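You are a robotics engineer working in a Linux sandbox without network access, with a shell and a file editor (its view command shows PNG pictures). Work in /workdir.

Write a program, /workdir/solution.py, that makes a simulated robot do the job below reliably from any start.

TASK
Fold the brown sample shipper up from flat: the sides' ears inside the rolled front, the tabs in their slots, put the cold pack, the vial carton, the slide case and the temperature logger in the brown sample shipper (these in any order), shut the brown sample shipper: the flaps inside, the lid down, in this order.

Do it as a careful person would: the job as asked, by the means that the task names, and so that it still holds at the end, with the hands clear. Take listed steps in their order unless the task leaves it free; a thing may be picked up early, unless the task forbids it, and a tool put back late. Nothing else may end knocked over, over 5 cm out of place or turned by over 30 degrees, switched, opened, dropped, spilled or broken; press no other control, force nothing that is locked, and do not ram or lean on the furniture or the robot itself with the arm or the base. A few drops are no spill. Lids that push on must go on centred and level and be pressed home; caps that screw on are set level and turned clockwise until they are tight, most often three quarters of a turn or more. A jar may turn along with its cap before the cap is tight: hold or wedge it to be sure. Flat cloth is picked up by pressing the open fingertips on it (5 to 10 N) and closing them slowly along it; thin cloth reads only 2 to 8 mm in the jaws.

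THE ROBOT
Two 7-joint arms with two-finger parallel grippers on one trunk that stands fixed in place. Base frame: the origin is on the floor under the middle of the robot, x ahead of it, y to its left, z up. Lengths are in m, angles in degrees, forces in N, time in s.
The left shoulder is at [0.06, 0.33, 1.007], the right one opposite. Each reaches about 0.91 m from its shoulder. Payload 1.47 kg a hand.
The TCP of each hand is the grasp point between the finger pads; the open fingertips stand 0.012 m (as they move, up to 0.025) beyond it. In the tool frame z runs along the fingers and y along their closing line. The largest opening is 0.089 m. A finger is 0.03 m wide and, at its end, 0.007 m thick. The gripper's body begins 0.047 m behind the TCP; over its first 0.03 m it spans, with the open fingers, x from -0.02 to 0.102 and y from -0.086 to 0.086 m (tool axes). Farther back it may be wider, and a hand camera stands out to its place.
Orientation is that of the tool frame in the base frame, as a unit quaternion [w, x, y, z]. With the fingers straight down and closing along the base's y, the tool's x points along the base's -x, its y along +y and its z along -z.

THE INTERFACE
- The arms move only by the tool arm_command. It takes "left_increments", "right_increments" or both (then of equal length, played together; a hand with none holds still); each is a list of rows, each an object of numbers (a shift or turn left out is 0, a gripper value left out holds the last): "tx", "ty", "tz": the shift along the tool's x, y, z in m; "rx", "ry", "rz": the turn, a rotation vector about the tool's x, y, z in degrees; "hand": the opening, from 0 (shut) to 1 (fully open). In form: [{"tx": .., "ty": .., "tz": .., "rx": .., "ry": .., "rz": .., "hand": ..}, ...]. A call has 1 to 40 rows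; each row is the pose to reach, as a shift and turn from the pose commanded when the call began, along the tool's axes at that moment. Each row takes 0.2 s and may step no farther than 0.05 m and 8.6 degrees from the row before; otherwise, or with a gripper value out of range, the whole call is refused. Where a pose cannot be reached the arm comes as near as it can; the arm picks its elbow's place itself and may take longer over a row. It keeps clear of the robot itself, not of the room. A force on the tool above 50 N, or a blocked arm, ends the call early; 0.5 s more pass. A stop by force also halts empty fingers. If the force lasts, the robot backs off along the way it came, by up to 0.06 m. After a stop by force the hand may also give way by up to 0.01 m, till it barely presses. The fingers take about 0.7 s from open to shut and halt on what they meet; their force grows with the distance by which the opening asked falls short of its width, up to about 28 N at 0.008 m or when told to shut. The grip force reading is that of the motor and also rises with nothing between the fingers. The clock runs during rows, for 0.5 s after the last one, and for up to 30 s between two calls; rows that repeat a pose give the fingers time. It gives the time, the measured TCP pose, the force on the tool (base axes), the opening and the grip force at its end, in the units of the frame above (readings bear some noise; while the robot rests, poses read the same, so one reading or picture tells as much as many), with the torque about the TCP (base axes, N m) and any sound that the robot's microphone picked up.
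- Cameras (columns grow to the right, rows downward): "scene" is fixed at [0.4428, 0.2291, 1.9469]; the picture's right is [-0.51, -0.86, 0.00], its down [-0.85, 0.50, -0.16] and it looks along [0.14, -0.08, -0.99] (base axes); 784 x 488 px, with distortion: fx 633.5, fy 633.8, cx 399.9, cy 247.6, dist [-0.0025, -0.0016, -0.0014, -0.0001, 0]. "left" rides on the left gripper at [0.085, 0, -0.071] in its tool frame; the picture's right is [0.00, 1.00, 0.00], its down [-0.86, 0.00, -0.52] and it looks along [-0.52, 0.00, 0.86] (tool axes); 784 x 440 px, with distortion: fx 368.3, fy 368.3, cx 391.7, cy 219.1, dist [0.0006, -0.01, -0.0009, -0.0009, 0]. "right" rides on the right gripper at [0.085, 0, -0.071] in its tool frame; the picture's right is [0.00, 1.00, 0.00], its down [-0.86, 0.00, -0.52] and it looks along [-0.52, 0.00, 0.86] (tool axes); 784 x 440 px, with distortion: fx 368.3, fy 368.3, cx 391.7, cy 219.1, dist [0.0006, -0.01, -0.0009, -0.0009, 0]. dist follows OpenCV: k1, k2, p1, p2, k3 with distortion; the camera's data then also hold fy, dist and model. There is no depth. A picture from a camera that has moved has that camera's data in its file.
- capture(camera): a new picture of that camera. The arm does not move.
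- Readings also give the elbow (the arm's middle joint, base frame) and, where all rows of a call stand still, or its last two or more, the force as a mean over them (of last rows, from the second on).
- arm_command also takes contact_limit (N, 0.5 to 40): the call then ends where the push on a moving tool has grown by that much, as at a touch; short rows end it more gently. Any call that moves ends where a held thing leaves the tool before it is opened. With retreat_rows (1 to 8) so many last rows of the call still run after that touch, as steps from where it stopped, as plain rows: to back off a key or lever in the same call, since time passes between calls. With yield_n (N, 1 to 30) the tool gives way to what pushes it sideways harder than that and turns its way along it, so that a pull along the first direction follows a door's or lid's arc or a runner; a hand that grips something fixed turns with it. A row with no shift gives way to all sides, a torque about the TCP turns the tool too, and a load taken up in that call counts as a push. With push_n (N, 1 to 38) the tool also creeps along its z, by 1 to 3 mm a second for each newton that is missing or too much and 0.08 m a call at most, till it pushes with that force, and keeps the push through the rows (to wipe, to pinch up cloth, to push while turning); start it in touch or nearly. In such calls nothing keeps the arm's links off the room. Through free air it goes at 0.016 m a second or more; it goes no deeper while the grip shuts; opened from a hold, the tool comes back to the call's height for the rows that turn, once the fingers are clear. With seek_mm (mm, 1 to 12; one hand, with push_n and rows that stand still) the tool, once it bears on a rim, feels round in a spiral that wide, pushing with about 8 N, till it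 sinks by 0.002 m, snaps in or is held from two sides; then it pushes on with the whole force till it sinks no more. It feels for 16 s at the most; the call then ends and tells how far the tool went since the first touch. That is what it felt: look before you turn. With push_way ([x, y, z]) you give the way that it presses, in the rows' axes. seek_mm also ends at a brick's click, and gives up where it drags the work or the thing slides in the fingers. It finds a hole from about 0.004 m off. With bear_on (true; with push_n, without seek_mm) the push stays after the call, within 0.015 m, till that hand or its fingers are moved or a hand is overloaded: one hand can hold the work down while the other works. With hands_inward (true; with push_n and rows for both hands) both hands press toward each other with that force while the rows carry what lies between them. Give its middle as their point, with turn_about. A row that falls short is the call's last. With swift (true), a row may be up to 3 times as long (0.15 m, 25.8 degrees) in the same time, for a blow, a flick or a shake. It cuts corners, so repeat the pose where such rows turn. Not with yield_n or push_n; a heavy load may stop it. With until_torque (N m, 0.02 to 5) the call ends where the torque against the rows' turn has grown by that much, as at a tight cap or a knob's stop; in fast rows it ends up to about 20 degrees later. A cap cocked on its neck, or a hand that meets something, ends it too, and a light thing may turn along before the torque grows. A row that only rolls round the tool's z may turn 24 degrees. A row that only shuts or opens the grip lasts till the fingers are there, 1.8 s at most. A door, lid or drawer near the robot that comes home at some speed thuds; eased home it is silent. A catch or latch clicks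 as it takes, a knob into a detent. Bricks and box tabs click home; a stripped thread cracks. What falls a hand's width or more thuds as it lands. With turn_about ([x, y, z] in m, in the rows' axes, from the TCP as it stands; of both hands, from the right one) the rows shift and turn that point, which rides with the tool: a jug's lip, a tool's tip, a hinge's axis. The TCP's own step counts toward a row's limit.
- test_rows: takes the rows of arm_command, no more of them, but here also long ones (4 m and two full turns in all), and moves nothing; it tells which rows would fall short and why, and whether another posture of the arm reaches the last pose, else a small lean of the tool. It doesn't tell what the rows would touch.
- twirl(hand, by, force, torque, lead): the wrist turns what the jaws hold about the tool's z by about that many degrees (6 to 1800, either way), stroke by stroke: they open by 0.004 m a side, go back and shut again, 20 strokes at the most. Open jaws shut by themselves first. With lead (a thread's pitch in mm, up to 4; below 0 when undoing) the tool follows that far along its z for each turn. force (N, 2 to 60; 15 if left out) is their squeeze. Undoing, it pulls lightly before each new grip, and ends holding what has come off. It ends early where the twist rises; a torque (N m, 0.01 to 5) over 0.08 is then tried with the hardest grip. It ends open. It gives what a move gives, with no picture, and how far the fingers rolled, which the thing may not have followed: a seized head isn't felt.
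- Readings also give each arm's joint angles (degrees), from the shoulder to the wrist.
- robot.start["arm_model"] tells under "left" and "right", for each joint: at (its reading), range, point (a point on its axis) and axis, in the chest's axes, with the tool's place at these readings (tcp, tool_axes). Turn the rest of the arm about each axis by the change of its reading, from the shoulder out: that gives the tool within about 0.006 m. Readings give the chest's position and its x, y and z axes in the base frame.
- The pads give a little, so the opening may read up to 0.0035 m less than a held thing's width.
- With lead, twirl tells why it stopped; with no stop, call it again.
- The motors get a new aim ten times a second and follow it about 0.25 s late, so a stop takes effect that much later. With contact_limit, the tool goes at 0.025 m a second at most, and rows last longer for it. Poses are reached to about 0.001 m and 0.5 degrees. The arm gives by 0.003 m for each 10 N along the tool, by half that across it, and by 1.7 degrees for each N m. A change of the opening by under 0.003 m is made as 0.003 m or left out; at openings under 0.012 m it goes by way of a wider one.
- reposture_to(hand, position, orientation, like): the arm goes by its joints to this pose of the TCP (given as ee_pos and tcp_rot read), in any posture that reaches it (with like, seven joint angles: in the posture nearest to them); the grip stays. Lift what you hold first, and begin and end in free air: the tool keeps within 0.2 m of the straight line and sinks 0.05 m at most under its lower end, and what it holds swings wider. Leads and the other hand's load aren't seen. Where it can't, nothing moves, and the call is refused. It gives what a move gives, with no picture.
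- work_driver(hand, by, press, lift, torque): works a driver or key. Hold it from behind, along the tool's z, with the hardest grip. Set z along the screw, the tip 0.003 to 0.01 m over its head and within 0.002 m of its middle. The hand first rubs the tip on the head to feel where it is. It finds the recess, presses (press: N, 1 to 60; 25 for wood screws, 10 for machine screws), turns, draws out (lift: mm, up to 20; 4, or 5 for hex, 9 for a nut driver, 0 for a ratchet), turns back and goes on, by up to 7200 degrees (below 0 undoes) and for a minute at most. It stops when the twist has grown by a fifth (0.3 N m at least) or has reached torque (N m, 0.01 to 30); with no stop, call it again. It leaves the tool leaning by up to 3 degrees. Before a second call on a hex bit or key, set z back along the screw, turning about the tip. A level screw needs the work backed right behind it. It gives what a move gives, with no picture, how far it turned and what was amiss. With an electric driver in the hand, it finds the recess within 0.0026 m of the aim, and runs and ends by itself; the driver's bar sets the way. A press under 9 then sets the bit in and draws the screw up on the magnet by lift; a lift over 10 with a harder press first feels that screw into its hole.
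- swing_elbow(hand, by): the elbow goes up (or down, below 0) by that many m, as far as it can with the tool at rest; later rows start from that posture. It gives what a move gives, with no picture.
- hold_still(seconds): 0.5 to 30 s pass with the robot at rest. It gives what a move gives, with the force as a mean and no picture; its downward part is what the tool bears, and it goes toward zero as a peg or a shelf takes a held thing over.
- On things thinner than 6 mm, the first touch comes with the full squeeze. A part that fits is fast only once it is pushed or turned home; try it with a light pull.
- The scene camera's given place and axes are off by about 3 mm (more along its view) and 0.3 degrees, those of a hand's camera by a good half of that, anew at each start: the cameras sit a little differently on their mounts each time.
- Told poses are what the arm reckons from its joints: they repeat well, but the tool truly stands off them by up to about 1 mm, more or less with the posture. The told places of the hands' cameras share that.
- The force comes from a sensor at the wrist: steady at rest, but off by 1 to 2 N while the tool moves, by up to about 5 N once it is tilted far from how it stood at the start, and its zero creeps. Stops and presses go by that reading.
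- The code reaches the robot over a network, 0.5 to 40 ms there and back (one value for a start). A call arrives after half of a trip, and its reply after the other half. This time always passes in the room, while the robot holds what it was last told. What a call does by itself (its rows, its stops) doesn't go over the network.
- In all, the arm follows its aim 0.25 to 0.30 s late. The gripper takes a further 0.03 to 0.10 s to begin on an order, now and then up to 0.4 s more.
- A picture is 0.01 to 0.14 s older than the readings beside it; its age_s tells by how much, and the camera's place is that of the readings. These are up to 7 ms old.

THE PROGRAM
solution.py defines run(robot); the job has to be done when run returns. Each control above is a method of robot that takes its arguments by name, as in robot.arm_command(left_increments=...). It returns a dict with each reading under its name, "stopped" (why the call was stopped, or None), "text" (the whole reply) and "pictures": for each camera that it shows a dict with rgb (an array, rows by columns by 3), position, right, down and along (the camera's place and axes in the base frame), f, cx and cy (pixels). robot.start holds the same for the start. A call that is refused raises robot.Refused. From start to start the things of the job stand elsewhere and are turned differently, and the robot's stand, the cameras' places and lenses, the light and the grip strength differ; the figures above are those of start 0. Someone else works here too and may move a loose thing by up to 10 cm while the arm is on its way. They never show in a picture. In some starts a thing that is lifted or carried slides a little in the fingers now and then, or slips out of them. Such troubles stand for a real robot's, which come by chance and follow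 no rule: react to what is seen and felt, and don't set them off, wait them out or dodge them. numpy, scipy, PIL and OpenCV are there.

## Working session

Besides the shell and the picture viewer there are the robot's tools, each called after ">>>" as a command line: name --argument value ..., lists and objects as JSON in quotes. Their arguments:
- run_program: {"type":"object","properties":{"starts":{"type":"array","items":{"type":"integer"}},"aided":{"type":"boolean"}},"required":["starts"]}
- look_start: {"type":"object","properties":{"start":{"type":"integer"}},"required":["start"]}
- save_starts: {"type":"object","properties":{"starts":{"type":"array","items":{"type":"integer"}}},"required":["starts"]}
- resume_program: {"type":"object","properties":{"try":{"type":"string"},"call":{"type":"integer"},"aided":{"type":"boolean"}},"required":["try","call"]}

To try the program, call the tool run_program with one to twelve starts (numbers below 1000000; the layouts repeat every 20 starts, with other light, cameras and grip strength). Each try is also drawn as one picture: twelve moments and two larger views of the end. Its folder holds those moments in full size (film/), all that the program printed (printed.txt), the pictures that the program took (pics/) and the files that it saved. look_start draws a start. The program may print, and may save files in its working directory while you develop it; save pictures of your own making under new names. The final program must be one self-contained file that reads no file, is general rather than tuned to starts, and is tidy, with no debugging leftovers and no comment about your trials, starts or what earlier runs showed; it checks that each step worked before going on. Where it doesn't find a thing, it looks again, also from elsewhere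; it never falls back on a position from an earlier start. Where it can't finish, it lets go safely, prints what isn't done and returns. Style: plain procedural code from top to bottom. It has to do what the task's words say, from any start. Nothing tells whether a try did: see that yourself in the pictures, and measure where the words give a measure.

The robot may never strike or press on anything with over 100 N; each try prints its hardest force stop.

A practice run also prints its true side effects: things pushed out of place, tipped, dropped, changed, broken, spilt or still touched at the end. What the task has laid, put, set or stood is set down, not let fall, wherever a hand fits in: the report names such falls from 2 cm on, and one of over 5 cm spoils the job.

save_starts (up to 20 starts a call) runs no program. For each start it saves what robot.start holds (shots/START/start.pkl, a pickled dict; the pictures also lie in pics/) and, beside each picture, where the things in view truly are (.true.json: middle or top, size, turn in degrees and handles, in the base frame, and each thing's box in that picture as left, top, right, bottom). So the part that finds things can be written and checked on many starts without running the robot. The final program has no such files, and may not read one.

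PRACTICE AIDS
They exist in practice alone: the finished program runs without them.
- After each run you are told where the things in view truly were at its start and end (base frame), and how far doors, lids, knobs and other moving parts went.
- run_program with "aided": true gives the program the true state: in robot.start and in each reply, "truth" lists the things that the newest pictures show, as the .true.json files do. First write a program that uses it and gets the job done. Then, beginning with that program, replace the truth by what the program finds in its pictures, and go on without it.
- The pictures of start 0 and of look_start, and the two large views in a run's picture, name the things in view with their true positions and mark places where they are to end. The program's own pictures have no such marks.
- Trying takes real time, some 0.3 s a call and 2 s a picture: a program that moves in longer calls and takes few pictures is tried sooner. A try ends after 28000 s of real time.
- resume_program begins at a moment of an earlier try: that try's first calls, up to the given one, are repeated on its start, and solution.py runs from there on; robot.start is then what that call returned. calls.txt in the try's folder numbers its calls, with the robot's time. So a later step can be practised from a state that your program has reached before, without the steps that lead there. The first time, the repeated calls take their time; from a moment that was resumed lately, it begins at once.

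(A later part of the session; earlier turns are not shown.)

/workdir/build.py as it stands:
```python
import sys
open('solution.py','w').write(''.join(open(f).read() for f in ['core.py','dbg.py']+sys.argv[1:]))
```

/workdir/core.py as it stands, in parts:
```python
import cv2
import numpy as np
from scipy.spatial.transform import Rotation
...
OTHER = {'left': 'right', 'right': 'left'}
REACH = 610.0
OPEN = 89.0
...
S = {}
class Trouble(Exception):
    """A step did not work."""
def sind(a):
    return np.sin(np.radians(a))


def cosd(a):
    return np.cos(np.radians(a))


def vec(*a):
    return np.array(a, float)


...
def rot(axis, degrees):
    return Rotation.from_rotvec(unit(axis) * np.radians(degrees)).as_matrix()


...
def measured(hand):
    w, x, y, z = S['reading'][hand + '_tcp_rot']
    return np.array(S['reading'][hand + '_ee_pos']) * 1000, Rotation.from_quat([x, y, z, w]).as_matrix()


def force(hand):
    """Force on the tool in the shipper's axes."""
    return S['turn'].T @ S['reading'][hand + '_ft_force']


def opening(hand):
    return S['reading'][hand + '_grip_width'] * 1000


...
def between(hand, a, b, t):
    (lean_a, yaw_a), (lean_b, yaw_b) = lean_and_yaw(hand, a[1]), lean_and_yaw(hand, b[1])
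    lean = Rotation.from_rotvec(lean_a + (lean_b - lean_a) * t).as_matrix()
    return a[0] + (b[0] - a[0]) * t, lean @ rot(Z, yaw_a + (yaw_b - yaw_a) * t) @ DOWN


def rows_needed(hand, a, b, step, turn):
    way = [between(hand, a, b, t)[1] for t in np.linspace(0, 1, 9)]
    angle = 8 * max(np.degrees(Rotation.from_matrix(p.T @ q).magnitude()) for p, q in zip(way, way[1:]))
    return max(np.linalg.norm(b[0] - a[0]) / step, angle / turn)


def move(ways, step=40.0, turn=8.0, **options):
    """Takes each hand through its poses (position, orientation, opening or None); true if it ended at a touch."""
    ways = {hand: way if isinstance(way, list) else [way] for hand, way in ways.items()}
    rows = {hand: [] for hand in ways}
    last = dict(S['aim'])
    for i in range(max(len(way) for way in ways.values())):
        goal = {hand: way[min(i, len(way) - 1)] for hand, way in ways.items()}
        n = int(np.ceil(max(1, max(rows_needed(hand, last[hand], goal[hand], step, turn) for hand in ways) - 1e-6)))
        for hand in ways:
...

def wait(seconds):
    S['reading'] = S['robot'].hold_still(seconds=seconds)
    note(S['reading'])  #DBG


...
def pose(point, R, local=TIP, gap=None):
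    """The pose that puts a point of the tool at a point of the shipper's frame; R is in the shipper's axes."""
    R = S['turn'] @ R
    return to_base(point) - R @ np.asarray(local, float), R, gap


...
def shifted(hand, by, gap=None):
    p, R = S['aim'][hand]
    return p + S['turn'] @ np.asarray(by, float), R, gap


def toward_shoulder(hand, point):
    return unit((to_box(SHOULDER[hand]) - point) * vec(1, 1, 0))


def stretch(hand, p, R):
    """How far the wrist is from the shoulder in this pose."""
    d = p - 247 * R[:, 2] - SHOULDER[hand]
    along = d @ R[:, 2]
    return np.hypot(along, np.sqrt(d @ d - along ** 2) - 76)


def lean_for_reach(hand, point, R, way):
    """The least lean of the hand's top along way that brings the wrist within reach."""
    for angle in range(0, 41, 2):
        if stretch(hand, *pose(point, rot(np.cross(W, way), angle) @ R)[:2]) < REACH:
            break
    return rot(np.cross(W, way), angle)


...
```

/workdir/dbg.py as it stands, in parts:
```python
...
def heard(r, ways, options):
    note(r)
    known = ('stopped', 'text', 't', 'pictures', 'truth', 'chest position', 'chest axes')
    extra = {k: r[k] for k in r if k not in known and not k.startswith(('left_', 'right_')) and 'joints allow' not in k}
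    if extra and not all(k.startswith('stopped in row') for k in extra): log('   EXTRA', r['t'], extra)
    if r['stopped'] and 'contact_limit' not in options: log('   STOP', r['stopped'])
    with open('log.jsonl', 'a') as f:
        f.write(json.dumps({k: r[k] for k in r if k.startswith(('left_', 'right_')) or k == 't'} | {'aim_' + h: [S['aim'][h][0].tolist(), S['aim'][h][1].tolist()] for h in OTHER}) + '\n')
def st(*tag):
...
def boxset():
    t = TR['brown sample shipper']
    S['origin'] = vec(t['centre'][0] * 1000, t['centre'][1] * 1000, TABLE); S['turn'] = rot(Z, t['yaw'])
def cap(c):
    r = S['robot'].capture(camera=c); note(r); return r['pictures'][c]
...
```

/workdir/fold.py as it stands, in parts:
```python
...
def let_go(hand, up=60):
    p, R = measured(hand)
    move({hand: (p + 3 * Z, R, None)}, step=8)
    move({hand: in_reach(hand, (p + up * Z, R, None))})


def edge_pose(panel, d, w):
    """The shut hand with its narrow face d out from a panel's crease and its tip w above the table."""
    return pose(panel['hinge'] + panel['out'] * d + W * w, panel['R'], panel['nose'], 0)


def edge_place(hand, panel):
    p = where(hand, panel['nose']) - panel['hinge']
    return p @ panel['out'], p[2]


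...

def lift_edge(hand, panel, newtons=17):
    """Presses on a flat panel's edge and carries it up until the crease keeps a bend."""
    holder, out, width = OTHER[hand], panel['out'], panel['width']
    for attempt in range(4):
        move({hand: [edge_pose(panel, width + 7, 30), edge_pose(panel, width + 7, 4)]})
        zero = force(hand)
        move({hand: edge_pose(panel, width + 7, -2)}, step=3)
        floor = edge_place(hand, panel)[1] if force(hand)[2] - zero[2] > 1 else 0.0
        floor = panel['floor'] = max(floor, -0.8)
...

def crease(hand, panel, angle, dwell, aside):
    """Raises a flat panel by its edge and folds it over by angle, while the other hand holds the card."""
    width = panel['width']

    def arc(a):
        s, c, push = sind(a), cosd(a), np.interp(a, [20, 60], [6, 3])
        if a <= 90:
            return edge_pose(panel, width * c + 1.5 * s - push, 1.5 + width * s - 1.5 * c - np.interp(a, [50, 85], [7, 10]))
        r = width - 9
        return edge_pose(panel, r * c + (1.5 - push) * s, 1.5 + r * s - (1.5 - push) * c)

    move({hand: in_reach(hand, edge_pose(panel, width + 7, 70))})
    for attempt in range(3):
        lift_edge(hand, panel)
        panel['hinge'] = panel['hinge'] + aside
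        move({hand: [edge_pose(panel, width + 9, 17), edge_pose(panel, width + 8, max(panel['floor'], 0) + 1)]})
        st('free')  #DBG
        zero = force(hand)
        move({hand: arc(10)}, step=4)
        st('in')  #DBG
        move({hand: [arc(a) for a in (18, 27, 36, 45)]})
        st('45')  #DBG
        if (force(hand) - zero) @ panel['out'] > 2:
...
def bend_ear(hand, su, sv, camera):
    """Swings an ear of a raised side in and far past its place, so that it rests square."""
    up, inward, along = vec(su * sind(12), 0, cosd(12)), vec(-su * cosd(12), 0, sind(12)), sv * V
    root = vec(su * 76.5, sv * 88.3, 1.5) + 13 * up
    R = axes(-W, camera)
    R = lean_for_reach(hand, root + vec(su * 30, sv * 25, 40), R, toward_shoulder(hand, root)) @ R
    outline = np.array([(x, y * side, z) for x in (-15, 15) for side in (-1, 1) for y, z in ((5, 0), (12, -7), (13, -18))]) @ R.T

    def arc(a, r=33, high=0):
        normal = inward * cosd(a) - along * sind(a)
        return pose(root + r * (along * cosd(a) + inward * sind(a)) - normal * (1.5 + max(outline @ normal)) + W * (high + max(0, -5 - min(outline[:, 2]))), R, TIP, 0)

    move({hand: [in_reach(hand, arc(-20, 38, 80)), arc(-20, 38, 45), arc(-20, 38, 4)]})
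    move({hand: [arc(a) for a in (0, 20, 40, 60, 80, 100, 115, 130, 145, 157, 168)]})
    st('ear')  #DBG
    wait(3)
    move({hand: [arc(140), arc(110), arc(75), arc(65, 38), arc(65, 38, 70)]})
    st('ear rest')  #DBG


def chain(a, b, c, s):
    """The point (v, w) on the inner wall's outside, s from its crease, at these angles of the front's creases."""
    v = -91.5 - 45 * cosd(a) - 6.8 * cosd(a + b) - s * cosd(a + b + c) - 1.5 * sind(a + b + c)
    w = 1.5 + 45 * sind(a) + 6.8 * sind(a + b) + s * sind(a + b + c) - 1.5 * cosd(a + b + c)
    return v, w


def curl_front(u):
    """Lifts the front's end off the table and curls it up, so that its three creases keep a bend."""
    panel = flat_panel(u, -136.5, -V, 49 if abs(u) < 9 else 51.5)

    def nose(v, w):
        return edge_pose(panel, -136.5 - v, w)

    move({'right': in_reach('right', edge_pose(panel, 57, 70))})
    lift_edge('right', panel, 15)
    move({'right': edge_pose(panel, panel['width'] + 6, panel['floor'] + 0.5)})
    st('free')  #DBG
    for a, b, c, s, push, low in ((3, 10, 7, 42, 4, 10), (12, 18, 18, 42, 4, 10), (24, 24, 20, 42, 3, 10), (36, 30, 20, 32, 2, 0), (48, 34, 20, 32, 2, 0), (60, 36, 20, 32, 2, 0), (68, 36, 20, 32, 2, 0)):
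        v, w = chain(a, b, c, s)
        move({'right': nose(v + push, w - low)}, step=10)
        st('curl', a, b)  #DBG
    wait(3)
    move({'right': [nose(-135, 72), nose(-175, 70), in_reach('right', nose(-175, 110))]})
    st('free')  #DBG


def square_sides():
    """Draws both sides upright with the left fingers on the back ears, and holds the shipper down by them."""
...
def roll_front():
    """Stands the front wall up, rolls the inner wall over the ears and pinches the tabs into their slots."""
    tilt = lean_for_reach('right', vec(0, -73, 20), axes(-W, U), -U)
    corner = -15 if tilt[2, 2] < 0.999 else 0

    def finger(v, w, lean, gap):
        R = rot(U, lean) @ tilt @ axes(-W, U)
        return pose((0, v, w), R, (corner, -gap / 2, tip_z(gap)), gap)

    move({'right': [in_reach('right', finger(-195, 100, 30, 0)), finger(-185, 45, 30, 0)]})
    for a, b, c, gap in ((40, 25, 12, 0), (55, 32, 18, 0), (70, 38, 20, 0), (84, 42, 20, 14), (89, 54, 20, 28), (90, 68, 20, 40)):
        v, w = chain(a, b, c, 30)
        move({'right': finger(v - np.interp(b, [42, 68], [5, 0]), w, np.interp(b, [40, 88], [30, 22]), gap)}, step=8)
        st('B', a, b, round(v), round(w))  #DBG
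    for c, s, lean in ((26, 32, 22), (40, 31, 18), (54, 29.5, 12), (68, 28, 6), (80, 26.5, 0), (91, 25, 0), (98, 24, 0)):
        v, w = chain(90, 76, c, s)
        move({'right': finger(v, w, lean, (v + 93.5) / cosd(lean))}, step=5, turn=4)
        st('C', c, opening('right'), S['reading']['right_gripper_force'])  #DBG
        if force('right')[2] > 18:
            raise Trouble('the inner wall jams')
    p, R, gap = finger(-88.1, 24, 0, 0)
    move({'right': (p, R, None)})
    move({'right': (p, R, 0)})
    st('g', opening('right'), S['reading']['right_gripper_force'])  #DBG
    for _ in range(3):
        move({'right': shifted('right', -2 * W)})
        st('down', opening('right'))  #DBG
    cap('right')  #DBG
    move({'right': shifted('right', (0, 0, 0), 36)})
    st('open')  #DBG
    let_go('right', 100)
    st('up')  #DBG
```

>>> run_program --starts '[13,0,4]' --aided true

```text
start 13: the program ran to its end; ended at 217 s after 154 calls; force stops 0; side effects: none; picture: runs/029_start13/film.png
truly, at the start (base frame, m): brown sample shipper middle [0.384, 0.196, 0.851], turned -15.0 degrees; cold pack middle [0.33, -0.074, 0.858], turned -94.0 degrees; brown sample shipper inside top [0.384, 0.197, 0.853], turned -15.0 degrees; vial carton middle [0.413, -0.09, 0.861], turned 83.0 degrees; slide case middle [0.478, -0.104, 0.858], turned -74.0 degrees; temperature logger middle [0.54, -0.138, 0.858], turned -92.0 degrees; brown sample shipper right side middle [0.48, 0.169, 0.851], turned to 0.0 degrees (shut 90.0, open 0.0); brown sample shipper back wall middle [0.414, 0.306, 0.851], turned to -0.0 degrees (shut 90.0, open 0.0); brown sample shipper right back ear middle [0.509, 0.279, 0.851], turned to 0.0 degrees (shut 90.0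, open 0.0); brown sample shipper front wall middle [0.354, 0.085, 0.851], turned to -0.0 degrees (shut 90.0, open 0.0); brown sample shipper left side middle [0.288, 0.222, 0.851], turned to 0.0 degrees (shut 90.0, open 0.0); brown sample shipper right front ear middle [0.449, 0.057, 0.851], turned to -0.0 degrees (shut 90.0, open 0.0); brown sample shipper wall top middle [0.347, 0.06, 0.851], turned to 0.0 degrees (shut 90.0, open 0.0); glass vial middle [0.67, 0.186, 0.943], turned -99.0 degrees; glass vial middle [0.67, 0.202, 0.943], turned -86.0 degrees; glass vial middle [0.67, 0.17, 0.943], turned -62.0 degrees
truly, at the end (base frame, m): brown sample shipper middle [0.386, 0.198, 0.851], turned -15.0 degrees; cold pack middle [0.33, -0.074, 0.858], turned -94.0 degrees; brown sample shipper inside top [0.386, 0.2, 0.853], turned -15.0 degrees; vial carton middle [0.413, -0.09, 0.861], turned 83.0 degrees; slide case middle [0.478, -0.104, 0.858], turned -74.0 degrees; temperature logger middle [0.54, -0.138, 0.858], turned -92.0 degrees; brown sample shipper right back ear middle [0.461, 0.268, 0.878], turned to 94.4 degrees (shut 90.0, open 0.0); brown sample shipper left back ear middle [0.354, 0.296, 0.878], turned to 93.9 degrees (shut 90.0, open 0.0); brown sample shipper back wall middle [0.414, 0.309, 0.852], turned to 0.0 degrees (shut 90.0, open 0.0); brown sample shipper left front ear middle [0.314, 0.127, 0.878], turned to 93.0 degrees (shut 90.0, open 0.0); brown sample shipper right front ear middle [0.415, 0.099, 0.879], turned to 90.0 degrees (shut 90.0, open 0.0); brown sample shipper front wall middle [0.357, 0.087, 0.852], turned to 0.1 degrees (shut 90.0, open 0.0); brown sample shipper right side middle [0.464, 0.178, 0.874], turned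 to 79.2 degrees (shut 90.0, open 0.0); brown sample shipper left side middle [0.308, 0.218, 0.874], turned to 80.6 degrees (shut 90.0, open 0.0); brown sample shipper wall top middle [0.35, 0.062, 0.852], turned to 2.0 degrees (shut 90.0, open 0.0); brown sample shipper inner wall middle [0.344, 0.038, 0.853], turned to 0.0 degrees (shut 90.0, open 0.0)
truly, parts that move: brown sample shipper right side turns from 90 (shut) to 0 (open) degrees: 0 at the start, 0 to 137.6 on the way, 79.2 at the end; brown sample shipper back wall turns from 90 (shut) to 0 (open) degrees: -0 at the start, -0 to 0.2 on the way, 0 at the end; brown sample shipper right back ear turns from 90 (shut) to 0 (open) degrees: 0 at the start, -6.6 to 166.9 on the way, 94.4 at the end; brown sample shipper front wall turns from 90 (shut) to 0 (open) degrees: -0 at the start, -0 to 1.9 on the way, 0.1 at the end; brown sample shipper left side turns from 90 (shut) to 0 (open) degrees: 0 at the start, 0 to 139.9 on the way, 80.6 at the end; brown sample shipper right front ear turns from 90 (shut) to 0 (open) degrees: -0 at the start, -6.6 to 158.6 on the way, 90 at the end; brown sample shipper wall top turns from 90 (shut) to 0 (open) degrees: 0 at the start, 0 to 15.7 on the way, 2 at the end; brown sample shipper left back ear turns from 90 (shut) to 0 (open) degrees: 0 at the start, -11.4 to 165 on the way, 93.9 at the end
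FAIL stopped in row 2 (left hand): the held thing left the tool; the commanded pose is now the measured one

start 0: the program ran to its end; ended at 143 s after 93 calls; force stops 0; side effects: shipper is still touched; shipper left front ear is still touched; picture: runs/029_start0/film.png
truly, at the start (base frame, m): brown sample shipper middle [0.583, 0.273, 0.851], turned 0.0 degrees; cold pack middle [0.534, -0.124, 0.858], turned -85.0 degrees; brown sample shipper inside top [0.583, 0.274, 0.853], turned 0.0 degrees; vial carton middle [0.564, -0.013, 0.861], turned 33.0 degrees; slide case middle [0.628, -0.052, 0.858], turned -91.0 degrees; temperature logger middle [0.73, -0.019, 0.858], turned -74.0 degrees; brown sample shipper left front ear middle [0.483, 0.156, 0.851], turned to -0.0 degrees (shut 90.0, open 0.0); brown sample shipper left side middle [0.483, 0.273, 0.851], turned to 0.0 degrees (shut 90.0, open 0.0); thumb nut middle [0.501, -0.403, 0.876], turned -90.0 degrees; brown sample shipper left back ear middle [0.484, 0.387, 0.851], turned to 0.0 degrees (shut 90.0, open 0.0); brown sample shipper front wall middle [0.582, 0.158, 0.851], turned to -0.0 degrees (shut 90.0, open 0.0); brown sample shipper wall top middle [0.582, 0.132, 0.851], turned to 0.0 degrees (shut 90.0, open 0.0); brown sample shipper inner wall middle [0.581, 0.107, 0.851], turned to 0.0 degrees (shut 90.0, open 0.0); purple vial middle [0.501, -0.445, 0.876], turned -90.0 degrees; thumb nut middle [0.585, -0.403, 0.876], turned -90.0 degrees; red vial middle [0.543, -0.445, 0.876], turned -90.0 degrees
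truly, at the end (base frame, m): brown sample shipper middle [0.583, 0.274, 0.851], turned 1.0 degrees; cold pack middle [0.534, -0.124, 0.858], turned -85.0 degrees; brown sample shipper inside top [0.583, 0.276, 0.853], turned 1.0 degrees; vial carton middle [0.564, -0.013, 0.861], turned 33.0 degrees; slide case middle [0.628, -0.052, 0.858], turned -91.0 degrees; temperature logger middle [0.73, -0.019, 0.858], turned -74.0 degrees; brown sample shipper left front ear middle [0.525, 0.202, 0.879], turned to 124.2 degrees (shut 90.0, open 0.0); brown sample shipper front wall middle [0.585, 0.16, 0.852], turned to 0.0 degrees (shut 90.0, open 0.0); brown sample shipper left back ear middle [0.525, 0.36, 0.879], turned to 95.3 degrees (shut 90.0, open 0.0); brown sample shipper right back ear middle [0.64, 0.362, 0.88], turned to 93.8 degrees (shut 90.0, open 0.0); brown sample shipper wall top middle [0.585, 0.134, 0.852], turned to -0.0 degrees (shut 90.0, open 0.0); brown sample shipper back wall middle [0.582, 0.389, 0.851], turned to 0.2 degrees (shut 90.0, open 0.0); brown sample shipper left side middle [0.501, 0.273, 0.873], turned to 76.2 degrees (shut 90.0, open 0.0); brown sample shipper right side middle [0.666, 0.276, 0.873], turned to 73.6 degrees (shut 90.0, open 0.0); brown sample shipper right front ear middle [0.64, 0.188, 0.881], turned to 92.9 degrees (shut 90.0, open 0.0); brown sample shipper inner wall middle [0.585, 0.109, 0.852], turned to -0.0 degrees (shut 90.0, open 0.0)
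truly, parts that move: brown sample shipper left front ear turns from 90 (shut) to 0 (open) degrees: -0 at the start, -11.4 to 124.2 on the way, 124.2 at the end; brown sample shipper left side turns from 90 (shut) to 0 (open) degrees: 0 at the start, 0 to 139.9 on the way, 76.2 at the end; brown sample shipper left back ear turns from 90 (shut) to 0 (open) degrees: 0 at the start, -11.4 to 166.9 on the way, 95.3 at the end; brown sample shipper front wall turns from 90 (shut) to 0 (open) degrees: -0 at the start, -0 to -0 on the way, 0 at the end; brown sample shipper wall top turns from 90 (shut) to 0 (open) degrees: 0 at the start, 0 to 0 on the way, -0 at the end; brown sample shipper inner wall turns from 90 (shut) to 0 (open) degrees: 0 at the start, 0 to 0 on the way, -0 at the end; brown sample shipper back wall turns from 90 (shut) to 0 (open) degrees: -0 at the start, -0 to 0.2 on the way, 0.2 at the end; brown sample shipper left lid wing turns from 90 (shut) to 0 (open) degrees: 0 at the start, 0 to 0 on the way, 0 at the end
FAIL the right hand cannot reach

start 4: the program ran to its end; ended at 103 s after 80 calls; force stops 0; side effects: shipper is still touched; picture: runs/029_start4/film.png
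truly, at the start (base frame, m): brown sample shipper middle [0.608, 0.073, 0.851], turned 18.0 degrees; cold pack middle [0.524, -0.224, 0.858], turned 112.0 degrees; brown sample shipper inside top [0.608, 0.075, 0.853], turned 18.0 degrees; vial carton middle [0.6, -0.172, 0.861], turned -99.0 degrees; slide case middle [0.67, -0.244, 0.858], turned -84.0 degrees; temperature logger middle [0.742, -0.19, 0.858], turned -78.0 degrees; brown sample shipper left back ear middle [0.479, 0.15, 0.851], turned to 0.0 degrees (shut 90.0, open 0.0); brown sample shipper left side middle [0.514, 0.042, 0.851], turned to 0.0 degrees (shut 90.0, open 0.0); brown sample shipper left lid wing middle [0.453, 0.26, 0.851], turned to 0.0 degrees (shut 90.0, open 0.0); brown sample shipper back wall middle [0.573, 0.182, 0.851], turned to -0.0 degrees (shut 90.0, open 0.0); brown sample shipper lid middle [0.539, 0.285, 0.851], turned to 0.0 degrees (shut 90.0, open 0.0); brown sample shipper left front ear middle [0.55, -0.069, 0.851], turned to -0.0 degrees (shut 90.0, open 0.0); brown sample shipper front wall middle [0.644, -0.036, 0.851], turned to -0.0 degrees (shut 90.0, open 0.0); brown sample shipper right back ear middle [0.667, 0.212, 0.851], turned to 0.0 degrees (shut 90.0, open 0.0); brown sample shipper lid flap middle [0.507, 0.384, 0.851], turned to 0.0 degrees (shut 90.0, open 0.0); brown sample shipper wall top middle [0.652, -0.06, 0.851], turned to 0.0 degrees (shut 90.0, open 0.0)
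truly, at the end (base frame, m): brown sample shipper middle [0.61, 0.076, 0.851], turned 20.0 degrees; cold pack middle [0.524, -0.224, 0.858], turned 112.0 degrees; brown sample shipper inside top [0.61, 0.077, 0.853], turned 20.0 degrees; slide case middle [0.67, -0.244, 0.858], turned -84.0 degrees; temperature logger middle [0.742, -0.19, 0.858], turned -78.0 degrees; brown sample shipper right side middle [0.703, 0.11, 0.852], turned to 0.4 degrees (shut 90.0, open 0.0); brown sample shipper front wall middle [0.65, -0.032, 0.852], turned to 0.1 degrees (shut 90.0, open 0.0); brown sample shipper left side middle [0.533, 0.047, 0.873], turned to 73.8 degrees (shut 90.0, open 0.0); brown sample shipper left front ear middle [0.573, -0.063, 0.873], turned to -0.8 degrees (shut 90.0, open 0.0); brown sample shipper wall top middle [0.659, -0.056, 0.852], turned to -0.0 degrees (shut 90.0, open 0.0); brown sample shipper right front ear middle [0.744, 0.0, 0.852], turned to 0.1 degrees (shut 90.0, open 0.0); glass vial middle [0.87, 0.118, 0.943], turned -73.0 degrees; glass vial middle [0.87, 0.102, 0.943], turned -86.0 degrees; glass vial middle [0.87, 0.134, 0.943], turned -110.0 degrees; glass vial middle [0.87, 0.086, 0.943], turned -99.0 degrees; brown sample shipper inner wall middle [0.668, -0.08, 0.852], turned to -0.0 degrees (shut 90.0, open 0.0)
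truly, parts that move: brown sample shipper left back ear turns from 90 (shut) to 0 (open) degrees: 0 at the start, -4.7 to 165 on the way, 94 at the end; brown sample shipper left side turns from 90 (shut) to 0 (open) degrees: 0 at the start, 0 to 136.7 on the way, 73.8 at the end; brown sample shipper left lid wing turns from 90 (shut) to 0 (open) degrees: 0 at the start, 0 to 0 on the way, -0 at the end; brown sample shipper back wall turns from 90 (shut) to 0 (open) degrees: -0 at the start, -0 to 0.1 on the way, 0 at the end; brown sample shipper lid turns from 90 (shut) to 0 (open) degrees: 0 at the start, 0 to 0 on the way, 0 at the end; brown sample shipper left front ear turns from 90 (shut) to 0 (open) degrees: -0 at the start, -4.7 to -0 on the way, -0.8 at the end; brown sample shipper front wall turns from 90 (shut) to 0 (open) degrees: -0 at the start, -0 to 0.1 on the way, 0.1 at the end; brown sample shipper right back ear turns from 90 (shut) to 0 (open) degrees: 0 at the start, 0 to 0.1 on the way, 0.1 at the end
FAIL a panel slips off the finger
```

```bash
cd /workdir && cut -c1-160 runs/029_start13/log.txt | grep -v -E '^ *[0-9.]+ (lift|curl|in|45|free|B) ' | head -72
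```

```text
 10.4 hold L(0 0 0) R(-2 -4 26) 
 15.8 push 43.5 0.0 44.5 -0.4 0.0 L(-2 -0 0) R(2 -1 24) 
 17.0 push 38.5 0.3 44.2 -0.5 0.0 L(-15 -2 4) R(3 -0 23) 
 18.1 push 36.6 2.2 44.1 -0.5 0.0 L(-18 -2 4) R(10 3 21) 
 18.9 push 36.3 3.9 44.1 -0.1 0.0 L(-16 -2 -0) R(10 2 22) 
 31.6 max [-27.3  25.5] L(-7 -1 8) R(3 -0 24) LS=138 LFe=-7 LBe=-7 | (2 1) -1.0 
 37.7 rest L(-1 -0 -0) R(4 -0 24) LS=80 LFe=0 LBe=0 | (2 1) -1.0 
 42.2 ear L(0 0 0) R(4 -1 24) LS=75 LBe=165
 47.5 ear rest L(-0 -0 0) R(4 -0 23) LBe=94
 57.7 hold L(-0 -0 0) R(-0 -3 28) 
 63.4 push 43.5 -0.5 45.2 0.6 -0.5 L(4 -1 -1) R(-4 -3 28) 
 64.5 push 38.5 -2.1 44.8 1.0 -0.5 L(12 -1 0) R(-6 -3 29) 
 65.5 push 35.2 -3.8 44.5 0.8 -0.5 L(17 -1 1) R(-11 -5 30) 
 73.8 push 43.5 -0.4 45.1 1.4 -0.4 L(3 -1 0) R(-8 -5 30) 
 74.9 push 38.5 -2.4 44.8 1.6 -0.4 L(13 -3 1) R(-10 -5 30) 
 76.1 push 35.9 -4.4 44.3 0.8 -0.4 L(17 -3 2) R(-14 -4 30)  | (-1 2) 1.0 
 88.8 max [-25.3  26.8] L(5 -2 6) R(-7 0 27) RS=136 RFe=-3 RBe=-3 | (-1 2) 1.0 
 95.0 rest L(0 -0 -0) R(-6 0 27) RS=79 RFe=-1 RBe=-1 | (-1 2) 1.0 
 99.7 ear L(-1 -0 0) R(-5 1 27) RS=72 RBe=167
105.8 ear rest L(-1 -0 0) R(-5 0 27) RBe=95
121.7 hold L(-6 -3 26) R(0 -0 -0) 
126.5 ear L(-3 -3 24) R(-1 -0 -0) RFe=159
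132.6 ear rest L(-3 -3 25) R(0 -0 -0) RFe=90
138.6 ear L(-3 -4 24) R(1 -1 0) LFe=163
143.9 ear rest L(-3 -3 24) R(-0 -0 -0) LS=73 LFe=93
149.2 push 48 -0.2 50.1 -0.1 -0.2 L(-5 2 24) R(0 -2 -0) 
150.3 push 43.0 -0.6 49.8 -0.3 -0.2 L(-5 5 24) R(-2 -15 5) 
151.5 push 42.2 1.2 49.6 -0.1 -0.2 L(-3 10 22) R(-2 -15 2) 
180.3 sq 50 88.7 L(-1 -0 1) R(-0 -0 -0) 
181.3 sq 47 82.10000000000001 L(-1 0 2) R(-0 -0 -0) LS=76 RS=75
182.2 sq 44 71.9 L(-1 0 3) R(-0 -0 -0) LS=82 RS=82
183.5 sq 41 68.4 L(-1 0 4) R(-0 -0 -0) LS=84 RS=85
184.8 sq 38 61.199999999999996 L(-1 0 4) R(-0 -0 0) LS=88 RS=89
189.9 sq L(-0 -0 12) R(-0 -0 -0) LS=92 RS=92
202.0 C 26 42.9 0.0 L(-0 -0 10) R(-0 -0 0) 
203.3 C 40 38.9 0.0 L(-0 0 10) R(0 -0 0) 
204.2 C 54 32.800000000000004 0.0 L(0 -0 10) R(-0 -0 -0) 
205.3 C 68 26.1 0.1 L(-0 0 10) R(0 -0 -0) 
206.2 C 80 20.9 0.0 L(-0 1 10) R(0 -0 -0) 
207.0 C 91 15.9 0.1 L(-1 1 10) R(0 -0 -0) 
208.2 C 98 12.8 0.1 L(-1 1 11) R(0 -0 -0) 
209.9 g 0.0 17.9 L(-1 1 10) R(0 0 -0) 
210.7 down 0.0 L(-1 0 11) R(-0 -0 -0) 
211.4 down 0.0 L(-1 1 10) R(0 -0 -0) 
212.2 down 0.0 L(-1 1 10) R(0 -0 0) 
213.4 open L(-1 1 10) R(0 -0 -0) 
215.2 up L(-1 1 10) R(0 -0 -0) 
   STOP stopped in row 2 (left hand): the held thing left the tool; the commanded pose is now the measured one
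FAIL stopped in row 2 (left hand): the held thing left the tool; the commanded pose is now the measured one [('left_ee_pos', [0.4104, 0.2822, 0.9584]), ('left_j
217.1 end L(-0 0 -0) R(0 -0 -0) LS=81? RS=79? LFe=93? RFe=90? LBe=94? RBe=94? FW=0? WT=2? IW=0? BW=0? LID=0? LW=0? RW=0?
```

```bash
cd /workdir && cut -c1-160 runs/029_start13/log.txt | awk '($1>63 && $1<84) || ($1>149 && $1<163)'; echo; cut -c1-160 runs/029_start4/log.txt | awk '($1>55 && $1<85)'; echo; tail -5 runs/029_start0/log.txt | cut -c1-700
```

```text
 63.4 push 43.5 -0.5 45.2 0.6 -0.5 L(4 -1 -1) R(-4 -3 28) 
 64.5 push 38.5 -2.1 44.8 1.0 -0.5 L(12 -1 0) R(-6 -3 29) 
 65.5 push 35.2 -3.8 44.5 0.8 -0.5 L(17 -1 1) R(-11 -5 30) 
 66.2 lift 6 3.6 L(18 -0 -0) R(-11 -4 30) RS=4
 67.2 lift 13 7.8 L(17 -0 -1) R(-11 -5 30) RS=10
 68.1 lift 22 15.5 L(16 -0 0) R(-11 -5 30) RS=20
 69.1 lift 31 17.9 L(-2 -2 -1) R(-10 -4 29) RS=7
 73.8 push 43.5 -0.4 45.1 1.4 -0.4 L(3 -1 0) R(-8 -5 30) 
 74.9 push 38.5 -2.4 44.8 1.6 -0.4 L(13 -3 1) R(-10 -5 30) 
 76.1 push 35.9 -4.4 44.3 0.8 -0.4 L(17 -3 2) R(-14 -4 30)  | (-1 2) 1.0 
 76.8 lift 6 3.8 L(17 -3 1) R(-14 -4 30) RS=11 | (-1 2) 1.0 
 77.8 lift 13 8.6 L(16 -3 2) R(-14 -4 30) RS=18 | (-2 2) 1.0 
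 78.7 lift 22 15.4 L(16 -3 1) R(-14 -4 30) RS=26 | (-2 2) 1.0 
 79.7 lift 31 20.5 L(12 -1 1) R(-14 -3 30) RS=34 | (-2 2) 1.0 
 83.5 free L(0 -0 0) R(-7 -1 28) RS=14 | (-1 2) 1.0 
149.2 push 48 -0.2 50.1 -0.1 -0.2 L(-5 2 24) R(0 -2 -0) 
150.3 push 43.0 -0.6 49.8 -0.3 -0.2 L(-5 5 24) R(-2 -15 5) 
151.5 push 42.2 1.2 49.6 -0.1 -0.2 L(-3 10 22) R(-2 -15 2) 
152.4 lift 6 2.8 L(-3 10 21) R(-1 -14 -0) 
153.3 lift 13 9.0 L(-3 10 21) R(-1 -15 1) FW=2 WT=4 IW=4
154.3 lift 22 17.3 L(-2 10 21) R(-2 -16 3) FW=0 WT=11 IW=11
155.2 lift 31 25.6 L(-2 9 22) R(-2 -12 3) WT=16 IW=15
158.8 free L(3 -5 22) R(-0 -0 0) WT=2 IW=0
159.7 curl 3 10 L(3 -5 22) R(-0 -0 -0) 
160.8 curl 12 18 L(3 -5 21) R(-0 -0 -0) 
162.0 curl 24 24 L(3 -5 22) R(0 -0 -0) 

 58.3 hold L(0 -0 0) R(-2 -0 26) 
 64.2 push 43.5 0.0 44.8 1.0 0.0 L(2 0 -0) R(-7 -1 27) 
 65.4 push 38.5 -1.5 44.4 2.5 0.0 L(9 -2 -0) R(-10 -2 29) RS=2
 66.4 push 34.4 -3.5 43.9 2.3 0.0 L(14 -3 0) R(-12 -1 29) 
 67.3 push 32.5 -5.5 43.6 1.1 0.0 L(16 -2 1) R(-12 -1 28) RS=0
 68.1 lift 6 2.6 L(15 -2 -0) R(-12 -1 28) RS=2
 69.9 lift 13 4.7 L(-1 1 0) R(-7 -0 27) RS=0
 76.6 push 43.5 -0.2 45.4 1.5 -0.2 L(2 1 0) R(1 1 25) 
 77.8 push 38.5 -2.0 45.0 1.5 -0.2 L(10 -2 1) R(-5 -0 27) 
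 78.8 push 34.8 -3.7 44.8 1.7 -0.2 L(15 -3 0) R(-12 -1 28) 
 79.5 lift 6 3.0 L(15 -2 -0) R(-12 -0 28) RS=2 | (-2 2) 1.0 
 81.3 lift 13 5.2 L(-0 1 0) R(-8 -0 27) RS=0 | (-1 1) 2.0 

131.4 ear L(-2 2 24) R(-0 -0 0) RFe=163
136.8 ear rest L(-2 2 24) R(-0 -0 0) RFe=93
   EXTRA 142.5 {'right hand out of reach, approached as far as the arm can': 'row 9 (row 9: the arm is stretched; short by 0.012 m and 0.0 degrees)'}
FAIL the right hand cannot reach [('left_ee_pos', [0.5824, 0.3092, 0.8814]), ('left_joint angles', [110.6, -42.4, -109.1, 112.5, -12.5, 52.6, -85.4]), ('right_ee_pos', [0.5406, 0.1896, 0.8968]), ('right_joint angles', [52.7, 71.2, -35.4, 18.9, 33.2, 93.3, 130.9]), ('right hand out of reach, approached as far as the arm can', 'row 9 (row 9: the arm is stretched; short by 0.012 m and 0.0 degrees)')]
142.5 end L(-2 2 24) R(-0 -0 -0) LS=76? RS=74? LFe=124? RFe=93? LBe=95? RBe=94? FW=0? WT=0? IW=0? BW=0? LID=0? LW=0? RW=0?
```

```bash
cd /workdir
python3 - <<'E'
s=open('core.py').read()
a=s.index('def move('); b=s.index('def wait(')
s=s[:a]+'''def move(ways, step=40.0, turn=8.0, carrying=False, **options):
    """Takes each hand through its poses (position, orientation, opening or None); true if it ended at a touch."""
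    ways = {hand: way if isinstance(way, list) else [way] for hand, way in ways.items()}
    rows, legs, last = {hand: [] for hand in ways}, [], dict(S['aim'])
    for i in range(max(len(way) for way in ways.values())):
        goal = {hand: way[min(i, len(way) - 1)] for hand, way in ways.items()}
        n = int(np.ceil(max(1, max(rows_needed(hand, last[hand], goal[hand], step, turn) for hand in ways) - 1e-6)))
        legs += [i] * n
        for hand in ways:
            rows[hand] += [between(hand, last[hand], goal[hand], j / n) + (goal[hand][2],) for j in range(1, n + 1)]
            last[hand] = goal[hand]
    for first in range(0, len(legs), 40):
        call = {}
        for hand in ways:
            p0, R0 = S['aim'][hand]
            call[hand + '_increments'] = []
            for p, R, gap in rows[hand][first:first + 40]:
                numbers = np.r_[R0.T @ (p - p0) / 1000, np.degrees(Rotation.from_matrix(R0.T @ R).as_rotvec())]
                row = dict(zip(('tx', 'ty', 'tz', 'rx', 'ry', 'rz'), numbers.tolist()))
                if gap is not None:
                    row['hand'] = float(np.clip(gap / OPEN, 0, 1))
                call[hand + '_increments'].append(row)
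                S['aim'][hand] = (p, R)
        reply = S['reading'] = S['robot'].arm_command(**call, **options)
        heard(reply, ways, options)  #DBG
        stopped = reply['stopped'] or ''
        short = [hand for hand in ways if any(hand + ' hand out of reach' in key for key in reply)]
        for hand in OTHER if stopped else short:
            S['aim'][hand] = measured(hand)
        if 'left the tool' in stopped and not carrying:
            row = re.search(r'row (\\d+)', stopped)
            leg = legs[min(first + int(row.group(1)) - 1, len(legs) - 1) if row else first]
            return move({hand: way[min(leg, len(way) - 1):] for hand, way in ways.items()}, step, turn, **options)
        if stopped and 'contact_limit' in options and 'left the tool' not in stopped:
            return True
        if stopped:
            raise Trouble(stopped)
        if short:
            raise Trouble('the %s hand cannot reach' % short[0])
    return False


'''+s[b:]
s=s.replace("import cv2\n","import re\n\nimport cv2\n")
s=s.replace('''def lean_for_reach(hand, point, R, way):
    """The least lean of the hand's top along way that brings the wrist within reach."""
    for angle in range(0, 41, 2):
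        if stretch(hand, *pose(point, rot(np.cross(W, way), angle) @ R)[:2]) < REACH:''','''def lean_for_reach(hand, points, R, way):
    """The least lean of the hand's top along way that brings the wrist within reach at all these points."""
    for angle in range(0, 41, 2):
        if all(stretch(hand, *pose(point, rot(np.cross(W, way), angle) @ R)[:2]) < REACH for point in points):''')
open('core.py','w').write(s)
s=open('fold.py').read()
s=s.replace("lean_for_reach(hand, root + vec(su * 30, sv * 25, 40), R,","lean_for_reach(hand, [root + vec(su * u, sv * v, 30) for u, v in ((30, 35), (-30, 25), (-45, -15), (-20, -40))], R,")
s=s.replace("lean_for_reach('right', vec(0, -73, 20),","lean_for_reach('right', [vec(0, -70, 60)],")
a=s.index('def lift_edge'); b=s.index('def crease')
s=s[:a]+'''def lift_edge(hand, panel, rise, newtons=17):
    """Presses on a flat panel's edge and carries it up by rise, so that the crease keeps a bend."""
    holder, out, width = OTHER[hand], panel['out'], panel['width']
    outward = -out @ toward_shoulder(hand, panel['hinge'] + out * width)
    for attempt in range(4):
        move({hand: [edge_pose(panel, width + 6, 30), edge_pose(panel, width + 6, 4)]})
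        zero = force(hand)
        w = 0
        while w > -4 and force(hand)[2] - zero[2] < 2.5 and edge_place(hand, panel)[1] > -1.5:
            w -= 2
            move({hand: edge_pose(panel, width + 6, w)}, step=3)
        floor = edge_place(hand, panel)[1]
        if floor < -1.5:
            w, floor = w - floor - 0.3, -0.3
            move({hand: edge_pose(panel, width + 6, w)})
        panel['floor'], d, push, braced, more = floor, width + 2, 0, 0, 4
        for _ in range(8):
            brace = max(0, min(12, 3 + 0.6 * push) - braced)
            d, w, braced = d - more, w - 0.4 * more * max(0, outward), braced + brace
            move({hand: edge_pose(panel, d, w), holder: shifted(holder, out * brace)}, step=2.5)
            felt, (edge, high) = force(hand) - zero, edge_place(hand, panel)
            push = felt @ out
            st('push', round(d, 1), round(w, 1), round(edge, 1), round(high, 1), round(floor, 1))  #DBG
            more = np.clip((newtons + 1 - push) * 0.5 + 0.1 * felt[2] * max(0, -outward), 0, 5)
            w += np.clip(floor - high + 0.4 * (felt[2] - 3), -2, 3)
            if (push > newtons - 2 and felt[2] < 5) or edge < width - 12:
                break
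        for step in range(10):
            a = np.degrees(np.arcsin(max(0, high - floor) / width))
            ahead = a + (5 if step == 0 else 8)
            d -= width * (cosd(a) - cosd(ahead)) + np.clip((newtons - push) * 0.5, -1, 3)
            w += width * (sind(ahead) - sind(a))
            move({hand: edge_pose(panel, d, w)}, step=4)
            push = (force(hand) - zero) @ out
            st('lift', round(edge_place(hand, panel)[1], 1))  #DBG
            if push < 3:
                break
            edge, high = edge_place(hand, panel)
            edge += width - np.sqrt(width ** 2 - (high - floor) ** 2)
            if high - floor > rise:
                wait(1.5)
                break
        panel['hinge'] = panel['hinge'] + out * (edge - width)
        move({hand: edge_pose(panel, width + 9, 25), holder: shifted(holder, out * -0.6 * braced)})
        if push >= 3:
            return
    raise Trouble('a panel slips off the finger')


'''+s[b:]
s=s.replace("lift_edge(hand, panel)\n","lift_edge(hand, panel, 0.42 * width)\n").replace("lift_edge('right', panel, 15)","lift_edge('right', panel, 29, 16)")
open('fold.py','w').write(s)
E
for s in 13 4; do echo == $s; cut -c1-110 runs/029_start$s/calls.txt | awk '($2>56 && $2<61) || ($2>142 && $2<147)' ; done
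cat > j2.py <<'E'
def job():
    curl_front(0); boxset()
    let_go('left', 110); boxset()
    square_sides(); boxset()
    roll_front()
    let_go('left'); wait(3); st('free')
E
python3 build.py fold.py j2.py
```

```text
== 13
37 56.2 s arm_command
38 57.0 s arm_command
39 57.7 s arm_command
40 59.4 s arm_command
41 60.4 s arm_command
89 142.1 s hold_still
90 143.9 s arm_command
91 145.0 s arm_command
92 146.2 s arm_command
== 4
36 56.4 s arm_command
37 57.5 s arm_command
38 58.3 s arm_command
39 60.0 s arm_command
```

>>> resume_program --try "runs/029_start13" --call 90 --aided true

```text
start 13: the program ran to its end; ended at 229 s after 67 calls; force stops 0; side effects: none; picture: runs/030_start13/film.png
truly, at the start (base frame, m): brown sample shipper middle [0.384, 0.196, 0.851], turned -15.0 degrees; cold pack middle [0.33, -0.074, 0.858], turned -94.0 degrees; brown sample shipper inside top [0.384, 0.197, 0.853], turned -15.0 degrees; vial carton middle [0.413, -0.09, 0.861], turned 83.0 degrees; slide case middle [0.478, -0.104, 0.858], turned -74.0 degrees; temperature logger middle [0.54, -0.138, 0.858], turned -92.0 degrees; brown sample shipper right side middle [0.48, 0.169, 0.851], turned to 0.0 degrees (shut 90.0, open 0.0); brown sample shipper back wall middle [0.414, 0.306, 0.851], turned to -0.0 degrees (shut 90.0, open 0.0); brown sample shipper right back ear middle [0.509, 0.279, 0.851], turned to 0.0 degrees (shut 90.0, open 0.0); brown sample shipper front wall middle [0.354, 0.085, 0.851], turned to -0.0 degrees (shut 90.0, open 0.0); brown sample shipper left side middle [0.288, 0.222, 0.851], turned to 0.0 degrees (shut 90.0, open 0.0); brown sample shipper right front ear middle [0.449, 0.057, 0.851], turned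 to -0.0 degrees (shut 90.0, open 0.0); brown sample shipper wall top middle [0.347, 0.06, 0.851], turned to 0.0 degrees (shut 90.0, open 0.0); glass vial middle [0.67, 0.186, 0.943], turned -99.0 degrees; glass vial middle [0.67, 0.202, 0.943], turned -86.0 degrees; glass vial middle [0.67, 0.17, 0.943], turned -62.0 degrees
truly, at the end (base frame, m): brown sample shipper middle [0.385, 0.197, 0.851], turned -15.0 degrees; cold pack middle [0.33, -0.074, 0.858], turned -94.0 degrees; brown sample shipper inside top [0.385, 0.199, 0.853], turned -15.0 degrees; vial carton middle [0.413, -0.09, 0.861], turned 83.0 degrees; slide case middle [0.478, -0.104, 0.858], turned -74.0 degrees; temperature logger middle [0.54, -0.138, 0.858], turned -92.0 degrees; brown sample shipper left back ear middle [0.354, 0.297, 0.878], turned to 90.4 degrees (shut 90.0, open 0.0); brown sample shipper right back ear middle [0.461, 0.267, 0.878], turned to 93.5 degrees (shut 90.0, open 0.0); brown sample shipper back wall middle [0.414, 0.308, 0.852], turned to 0.0 degrees (shut 90.0, open 0.0); brown sample shipper inner wall middle [0.359, 0.1, 0.906], turned to 43.9 degrees (shut 90.0, open 0.0); brown sample shipper wall top middle [0.354, 0.082, 0.89], turned to 49.3 degrees (shut 90.0, open 0.0); brown sample shipper right front ear middle [0.413, 0.098, 0.879], turned to 89.0 degrees (shut 90.0, open 0.0); brown sample shipper front wall middle [0.357, 0.095, 0.869], turned to 51.0 degrees (shut 90.0, open 0.0); brown sample shipper left front ear middle [0.312, 0.125, 0.878], turned to 89.5 degrees (shut 90.0, open 0.0); brown sample shipper left side middle [0.307, 0.218, 0.874], turned to 80.6 degrees (shut 90.0, open 0.0); brown sample shipper right side middle [0.463, 0.177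, 0.874], turned to 79.2 degrees (shut 90.0, open 0.0)
truly, parts that move: brown sample shipper right side turns from 90 (shut) to 0 (open) degrees: 0 at the start, 0 to 137.6 on the way, 79.2 at the end; brown sample shipper back wall turns from 90 (shut) to 0 (open) degrees: -0 at the start, -0 to 0.2 on the way, 0 at the end; brown sample shipper right back ear turns from 90 (shut) to 0 (open) degrees: 0 at the start, -6.6 to 166.9 on the way, 93.5 at the end; brown sample shipper front wall turns from 90 (shut) to 0 (open) degrees: -0 at the start, -0.1 to 90.7 on the way, 51 at the end; brown sample shipper left side turns from 90 (shut) to 0 (open) degrees: 0 at the start, 0 to 139.9 on the way, 80.6 at the end; brown sample shipper right front ear turns from 90 (shut) to 0 (open) degrees: -0 at the start, -6.6 to 158.6 on the way, 89 at the end; brown sample shipper wall top turns from 90 (shut) to 0 (open) degrees: 0 at the start, 0 to 90.1 on the way, 49.3 at the end; brown sample shipper left back ear turns from 90 (shut) to 0 (open) degrees: 0 at the start, -11.4 to 165 on the way, 90.4 at the end
```

```bash
cd /workdir && cut -c1-160 runs/030_start13/log.txt | grep -v -E '^ *[0-9.]+ (sq) ' | head -72
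```

```text
149.2 push 47 -2.0 49.8 -0.2 -0.2 L(-5 3 24) R(1 -10 6) LS=73 RS=71 LFe=93 RFe=90 LBe=94 RBe=95
150.3 push 42.6 -0.7 49.7 -0.2 -0.2 L(-5 10 22) R(-1 -21 9) 
151.3 push 42.6 1.9 49.7 -0.2 -0.2 L(-2 11 22) R(-0 -17 4) 
152.2 lift 2.3 L(-2 10 22) R(0 -16 -0) 
153.2 lift 9.9 L(-2 10 22) R(0 -15 1) FW=2 WT=4 IW=4
154.1 lift 17.3 L(-2 10 21) R(-1 -17 3) FW=0 WT=11 IW=11
155.1 lift 25.7 L(-2 10 21) R(-1 -15 5) WT=16 IW=18
156.0 lift 33.8 L(-2 10 22) R(-1 -11 8) WT=14 IW=38
160.4 free L(1 -5 23) R(-0 -0 -0) WT=2 IW=17
161.4 curl 3 10 L(-0 -2 23) R(1 -9 2) WT=4 IW=22
162.5 curl 12 18 L(-0 -1 22) R(1 -4 1) FW=9 WT=12 IW=35 | (-1 2) 0.0 
163.7 curl 24 24 L(0 -1 22) R(0 -3 0) FW=23 WT=14 IW=37 | (-1 2) 0.0 
164.8 curl 36 30 L(0 -1 22) R(-0 -3 0) FW=38 | (-1 2) 0.0 
165.8 curl 48 34 L(0 -1 22) R(1 -2 1) FW=54 IW=35 | (-1 2) 0.0 
166.7 curl 60 36 L(0 -1 22) R(0 -2 2) FW=70 WT=12 IW=31 | (-1 2) 0.0 
167.7 curl 68 36 L(0 -1 22) R(-0 -2 1) FW=79 WT=10 IW=29 | (-1 2) 0.0 
172.8 free L(0 -1 22) R(-0 -0 -1) FW=42 WT=4 IW=18 | (-1 2) 0.0 
201.5 B 40 25 -137 65 L(-1 -0 8) R(0 -1 0) FW=52
202.9 B 55 32 -111 75 L(-0 0 8) R(0 -1 -0) FW=68 IW=20
204.0 B 70 38 -88 75 L(-0 -0 8) R(-0 -2 1) FW=82 WT=7 IW=23
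205.0 B 84 42 -68 70 L(-1 0 8) R(1 -3 2) FW=91 WT=13 IW=32
205.9 B 89 54 -59 61 L(-0 -0 8) R(-1 -5 7) LBe=95 RBe=98 WT=22 IW=40 | (0 3) 0.0 
206.8 B 90 68 -55 52 L(-0 0 8) R(1 -2 4) WT=42 | (0 3) 0.0 
207.8 C 26 44.1 0.9 L(-0 -0 8) R(1 -1 4) WT=56 | (0 3) 0.0 
209.1 C 40 39.1 0.5 L(-1 -0 8) R(0 -1 3) WT=67 IW=42 | (0 3) 0.0 
   STOP stopped in row 2 (right hand): the held thing left the tool; the commanded pose is now the measured one
211.5 C 54 32.800000000000004 0.7 L(-1 -0 6) R(1 1 3) RS=90 FW=88 WT=81 IW=48 | (0 3) 0.0 
212.5 C 68 26.4 2.9 L(-2 -1 6) R(0 3 3) LFe=91 WT=86 IW=53 | (-1 3) 0.0 
213.4 C 80 21.5 2.0 L(-1 -1 6) R(0 3 3) WT=88 IW=64 | (-1 2) 0.0 
214.7 C 91 17.7 4.5 L(-1 -1 6) R(1 4 1) LBe=93 RBe=96 WT=90 IW=71
215.4 C 98 17.1 12.0 L(-1 -1 6) R(0 3 1) LBe=91
216.9 g 16.5 21.8 L(-1 -1 6) R(-0 2 3) RBe=94 WT=87 IW=76
217.7 down 16.5 L(-1 -0 6) R(-1 1 6) 
218.4 down 16.5 L(-1 -0 6) R(-1 -0 9) IW=78
219.1 down 15.9 L(-1 -0 6) R(-1 -2 13) WT=85
221.0 open L(-1 -0 6) R(-0 1 2) FW=86 WT=78 IW=64
223.1 up L(-0 -0 6) R(0 -0 -1) FW=51 WT=49 IW=44 | (1 -2) 0.0 
229.1 free L(-0 0 -0) R(0 -0 -0) LS=81 RS=79 | (-0 -2) 0.0 
229.1 end L(-0 0 -0) R(0 -0 -0) LS=81? RS=79? LFe=90? RFe=89? LBe=90? RBe=94? FW=51? WT=49? IW=44? BW=0? LID=0? | (-0 -2) 0.0 
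```

```bash
cd /workdir && python3 - <<'E'
s=open('fold.py').read()
a=s.index("    for c, s, lean in ((26"); b=s.index("    cap('right')  #DBG\n    move({'right': shifted('right', (0, 0, 0), 36)})")
s=s[:a]+'''    for c, s, lean in ((26, 32, 22), (40, 32, 18), (54, 32, 12), (66, 34, 6), (76, 39, 0)):
        v, w = chain(90, 80, c, s)
        move({'right': finger(v, w, lean, (v + 93.5) / cosd(lean))}, step=5, turn=4)
        st('C', c, opening('right'), S['reading']['right_gripper_force'])  #DBG
        if force('right')[2] > 18:
            raise Trouble('the inner wall jams')
    move({'right': finger(-71, 10, 0, 23)})
    st('low', opening('right'), S['reading']['right_gripper_force'])  #DBG
    p, R, gap = finger(-85, 10, 0, 0)
    move({'right': (p, R, 0)})
    st('g', opening('right'), S['reading']['right_gripper_force'])  #DBG
    for dz in (2, 2, -2, -2, -2):
        move({'right': shifted('right', dz * W)})
        st('dz', dz, opening('right'))  #DBG
'''+s[b:]
open('fold.py','w').write(s)
E
cat > j2.py <<'E'
def job():
    roll_front()
    let_go('left'); wait(3); st('free')
E
python3 build.py fold.py j2.py; cut -c1-110 runs/030_start13/calls.txt | awk '($2>190 && $2<203)'; grep ' sq ' runs/030_start13/log.txt
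```

```text
122 191.5 s arm_command
123 192.5 s arm_command
124 193.2 s arm_command
125 194.0 s arm_command
126 195.3 s arm_command
127 196.3 s arm_command
128 199.8 s arm_command
129 201.5 s arm_command
130 202.9 s arm_command
180.9 sq 50 90.80000000000001 L(-0 -0 4) R(0 -0 -0) LS=84 RS=80
182.4 sq 47 83.5 L(-0 0 4) R(0 -0 -0) LS=87 RS=86
187.9 sq 44 75.1 L(-1 0 4) R(0 -0 -0) LS=92 RS=91
188.7 sq 41 68.4 L(-1 -0 6) R(0 -0 -0) 
189.9 sq 38 64.4 L(-1 -1 6) R(-0 -0 -0) LS=90 RS=89
196.3 sq L(-1 -0 9) R(0 -0 -0) LS=92 RS=92 LBe=92
```

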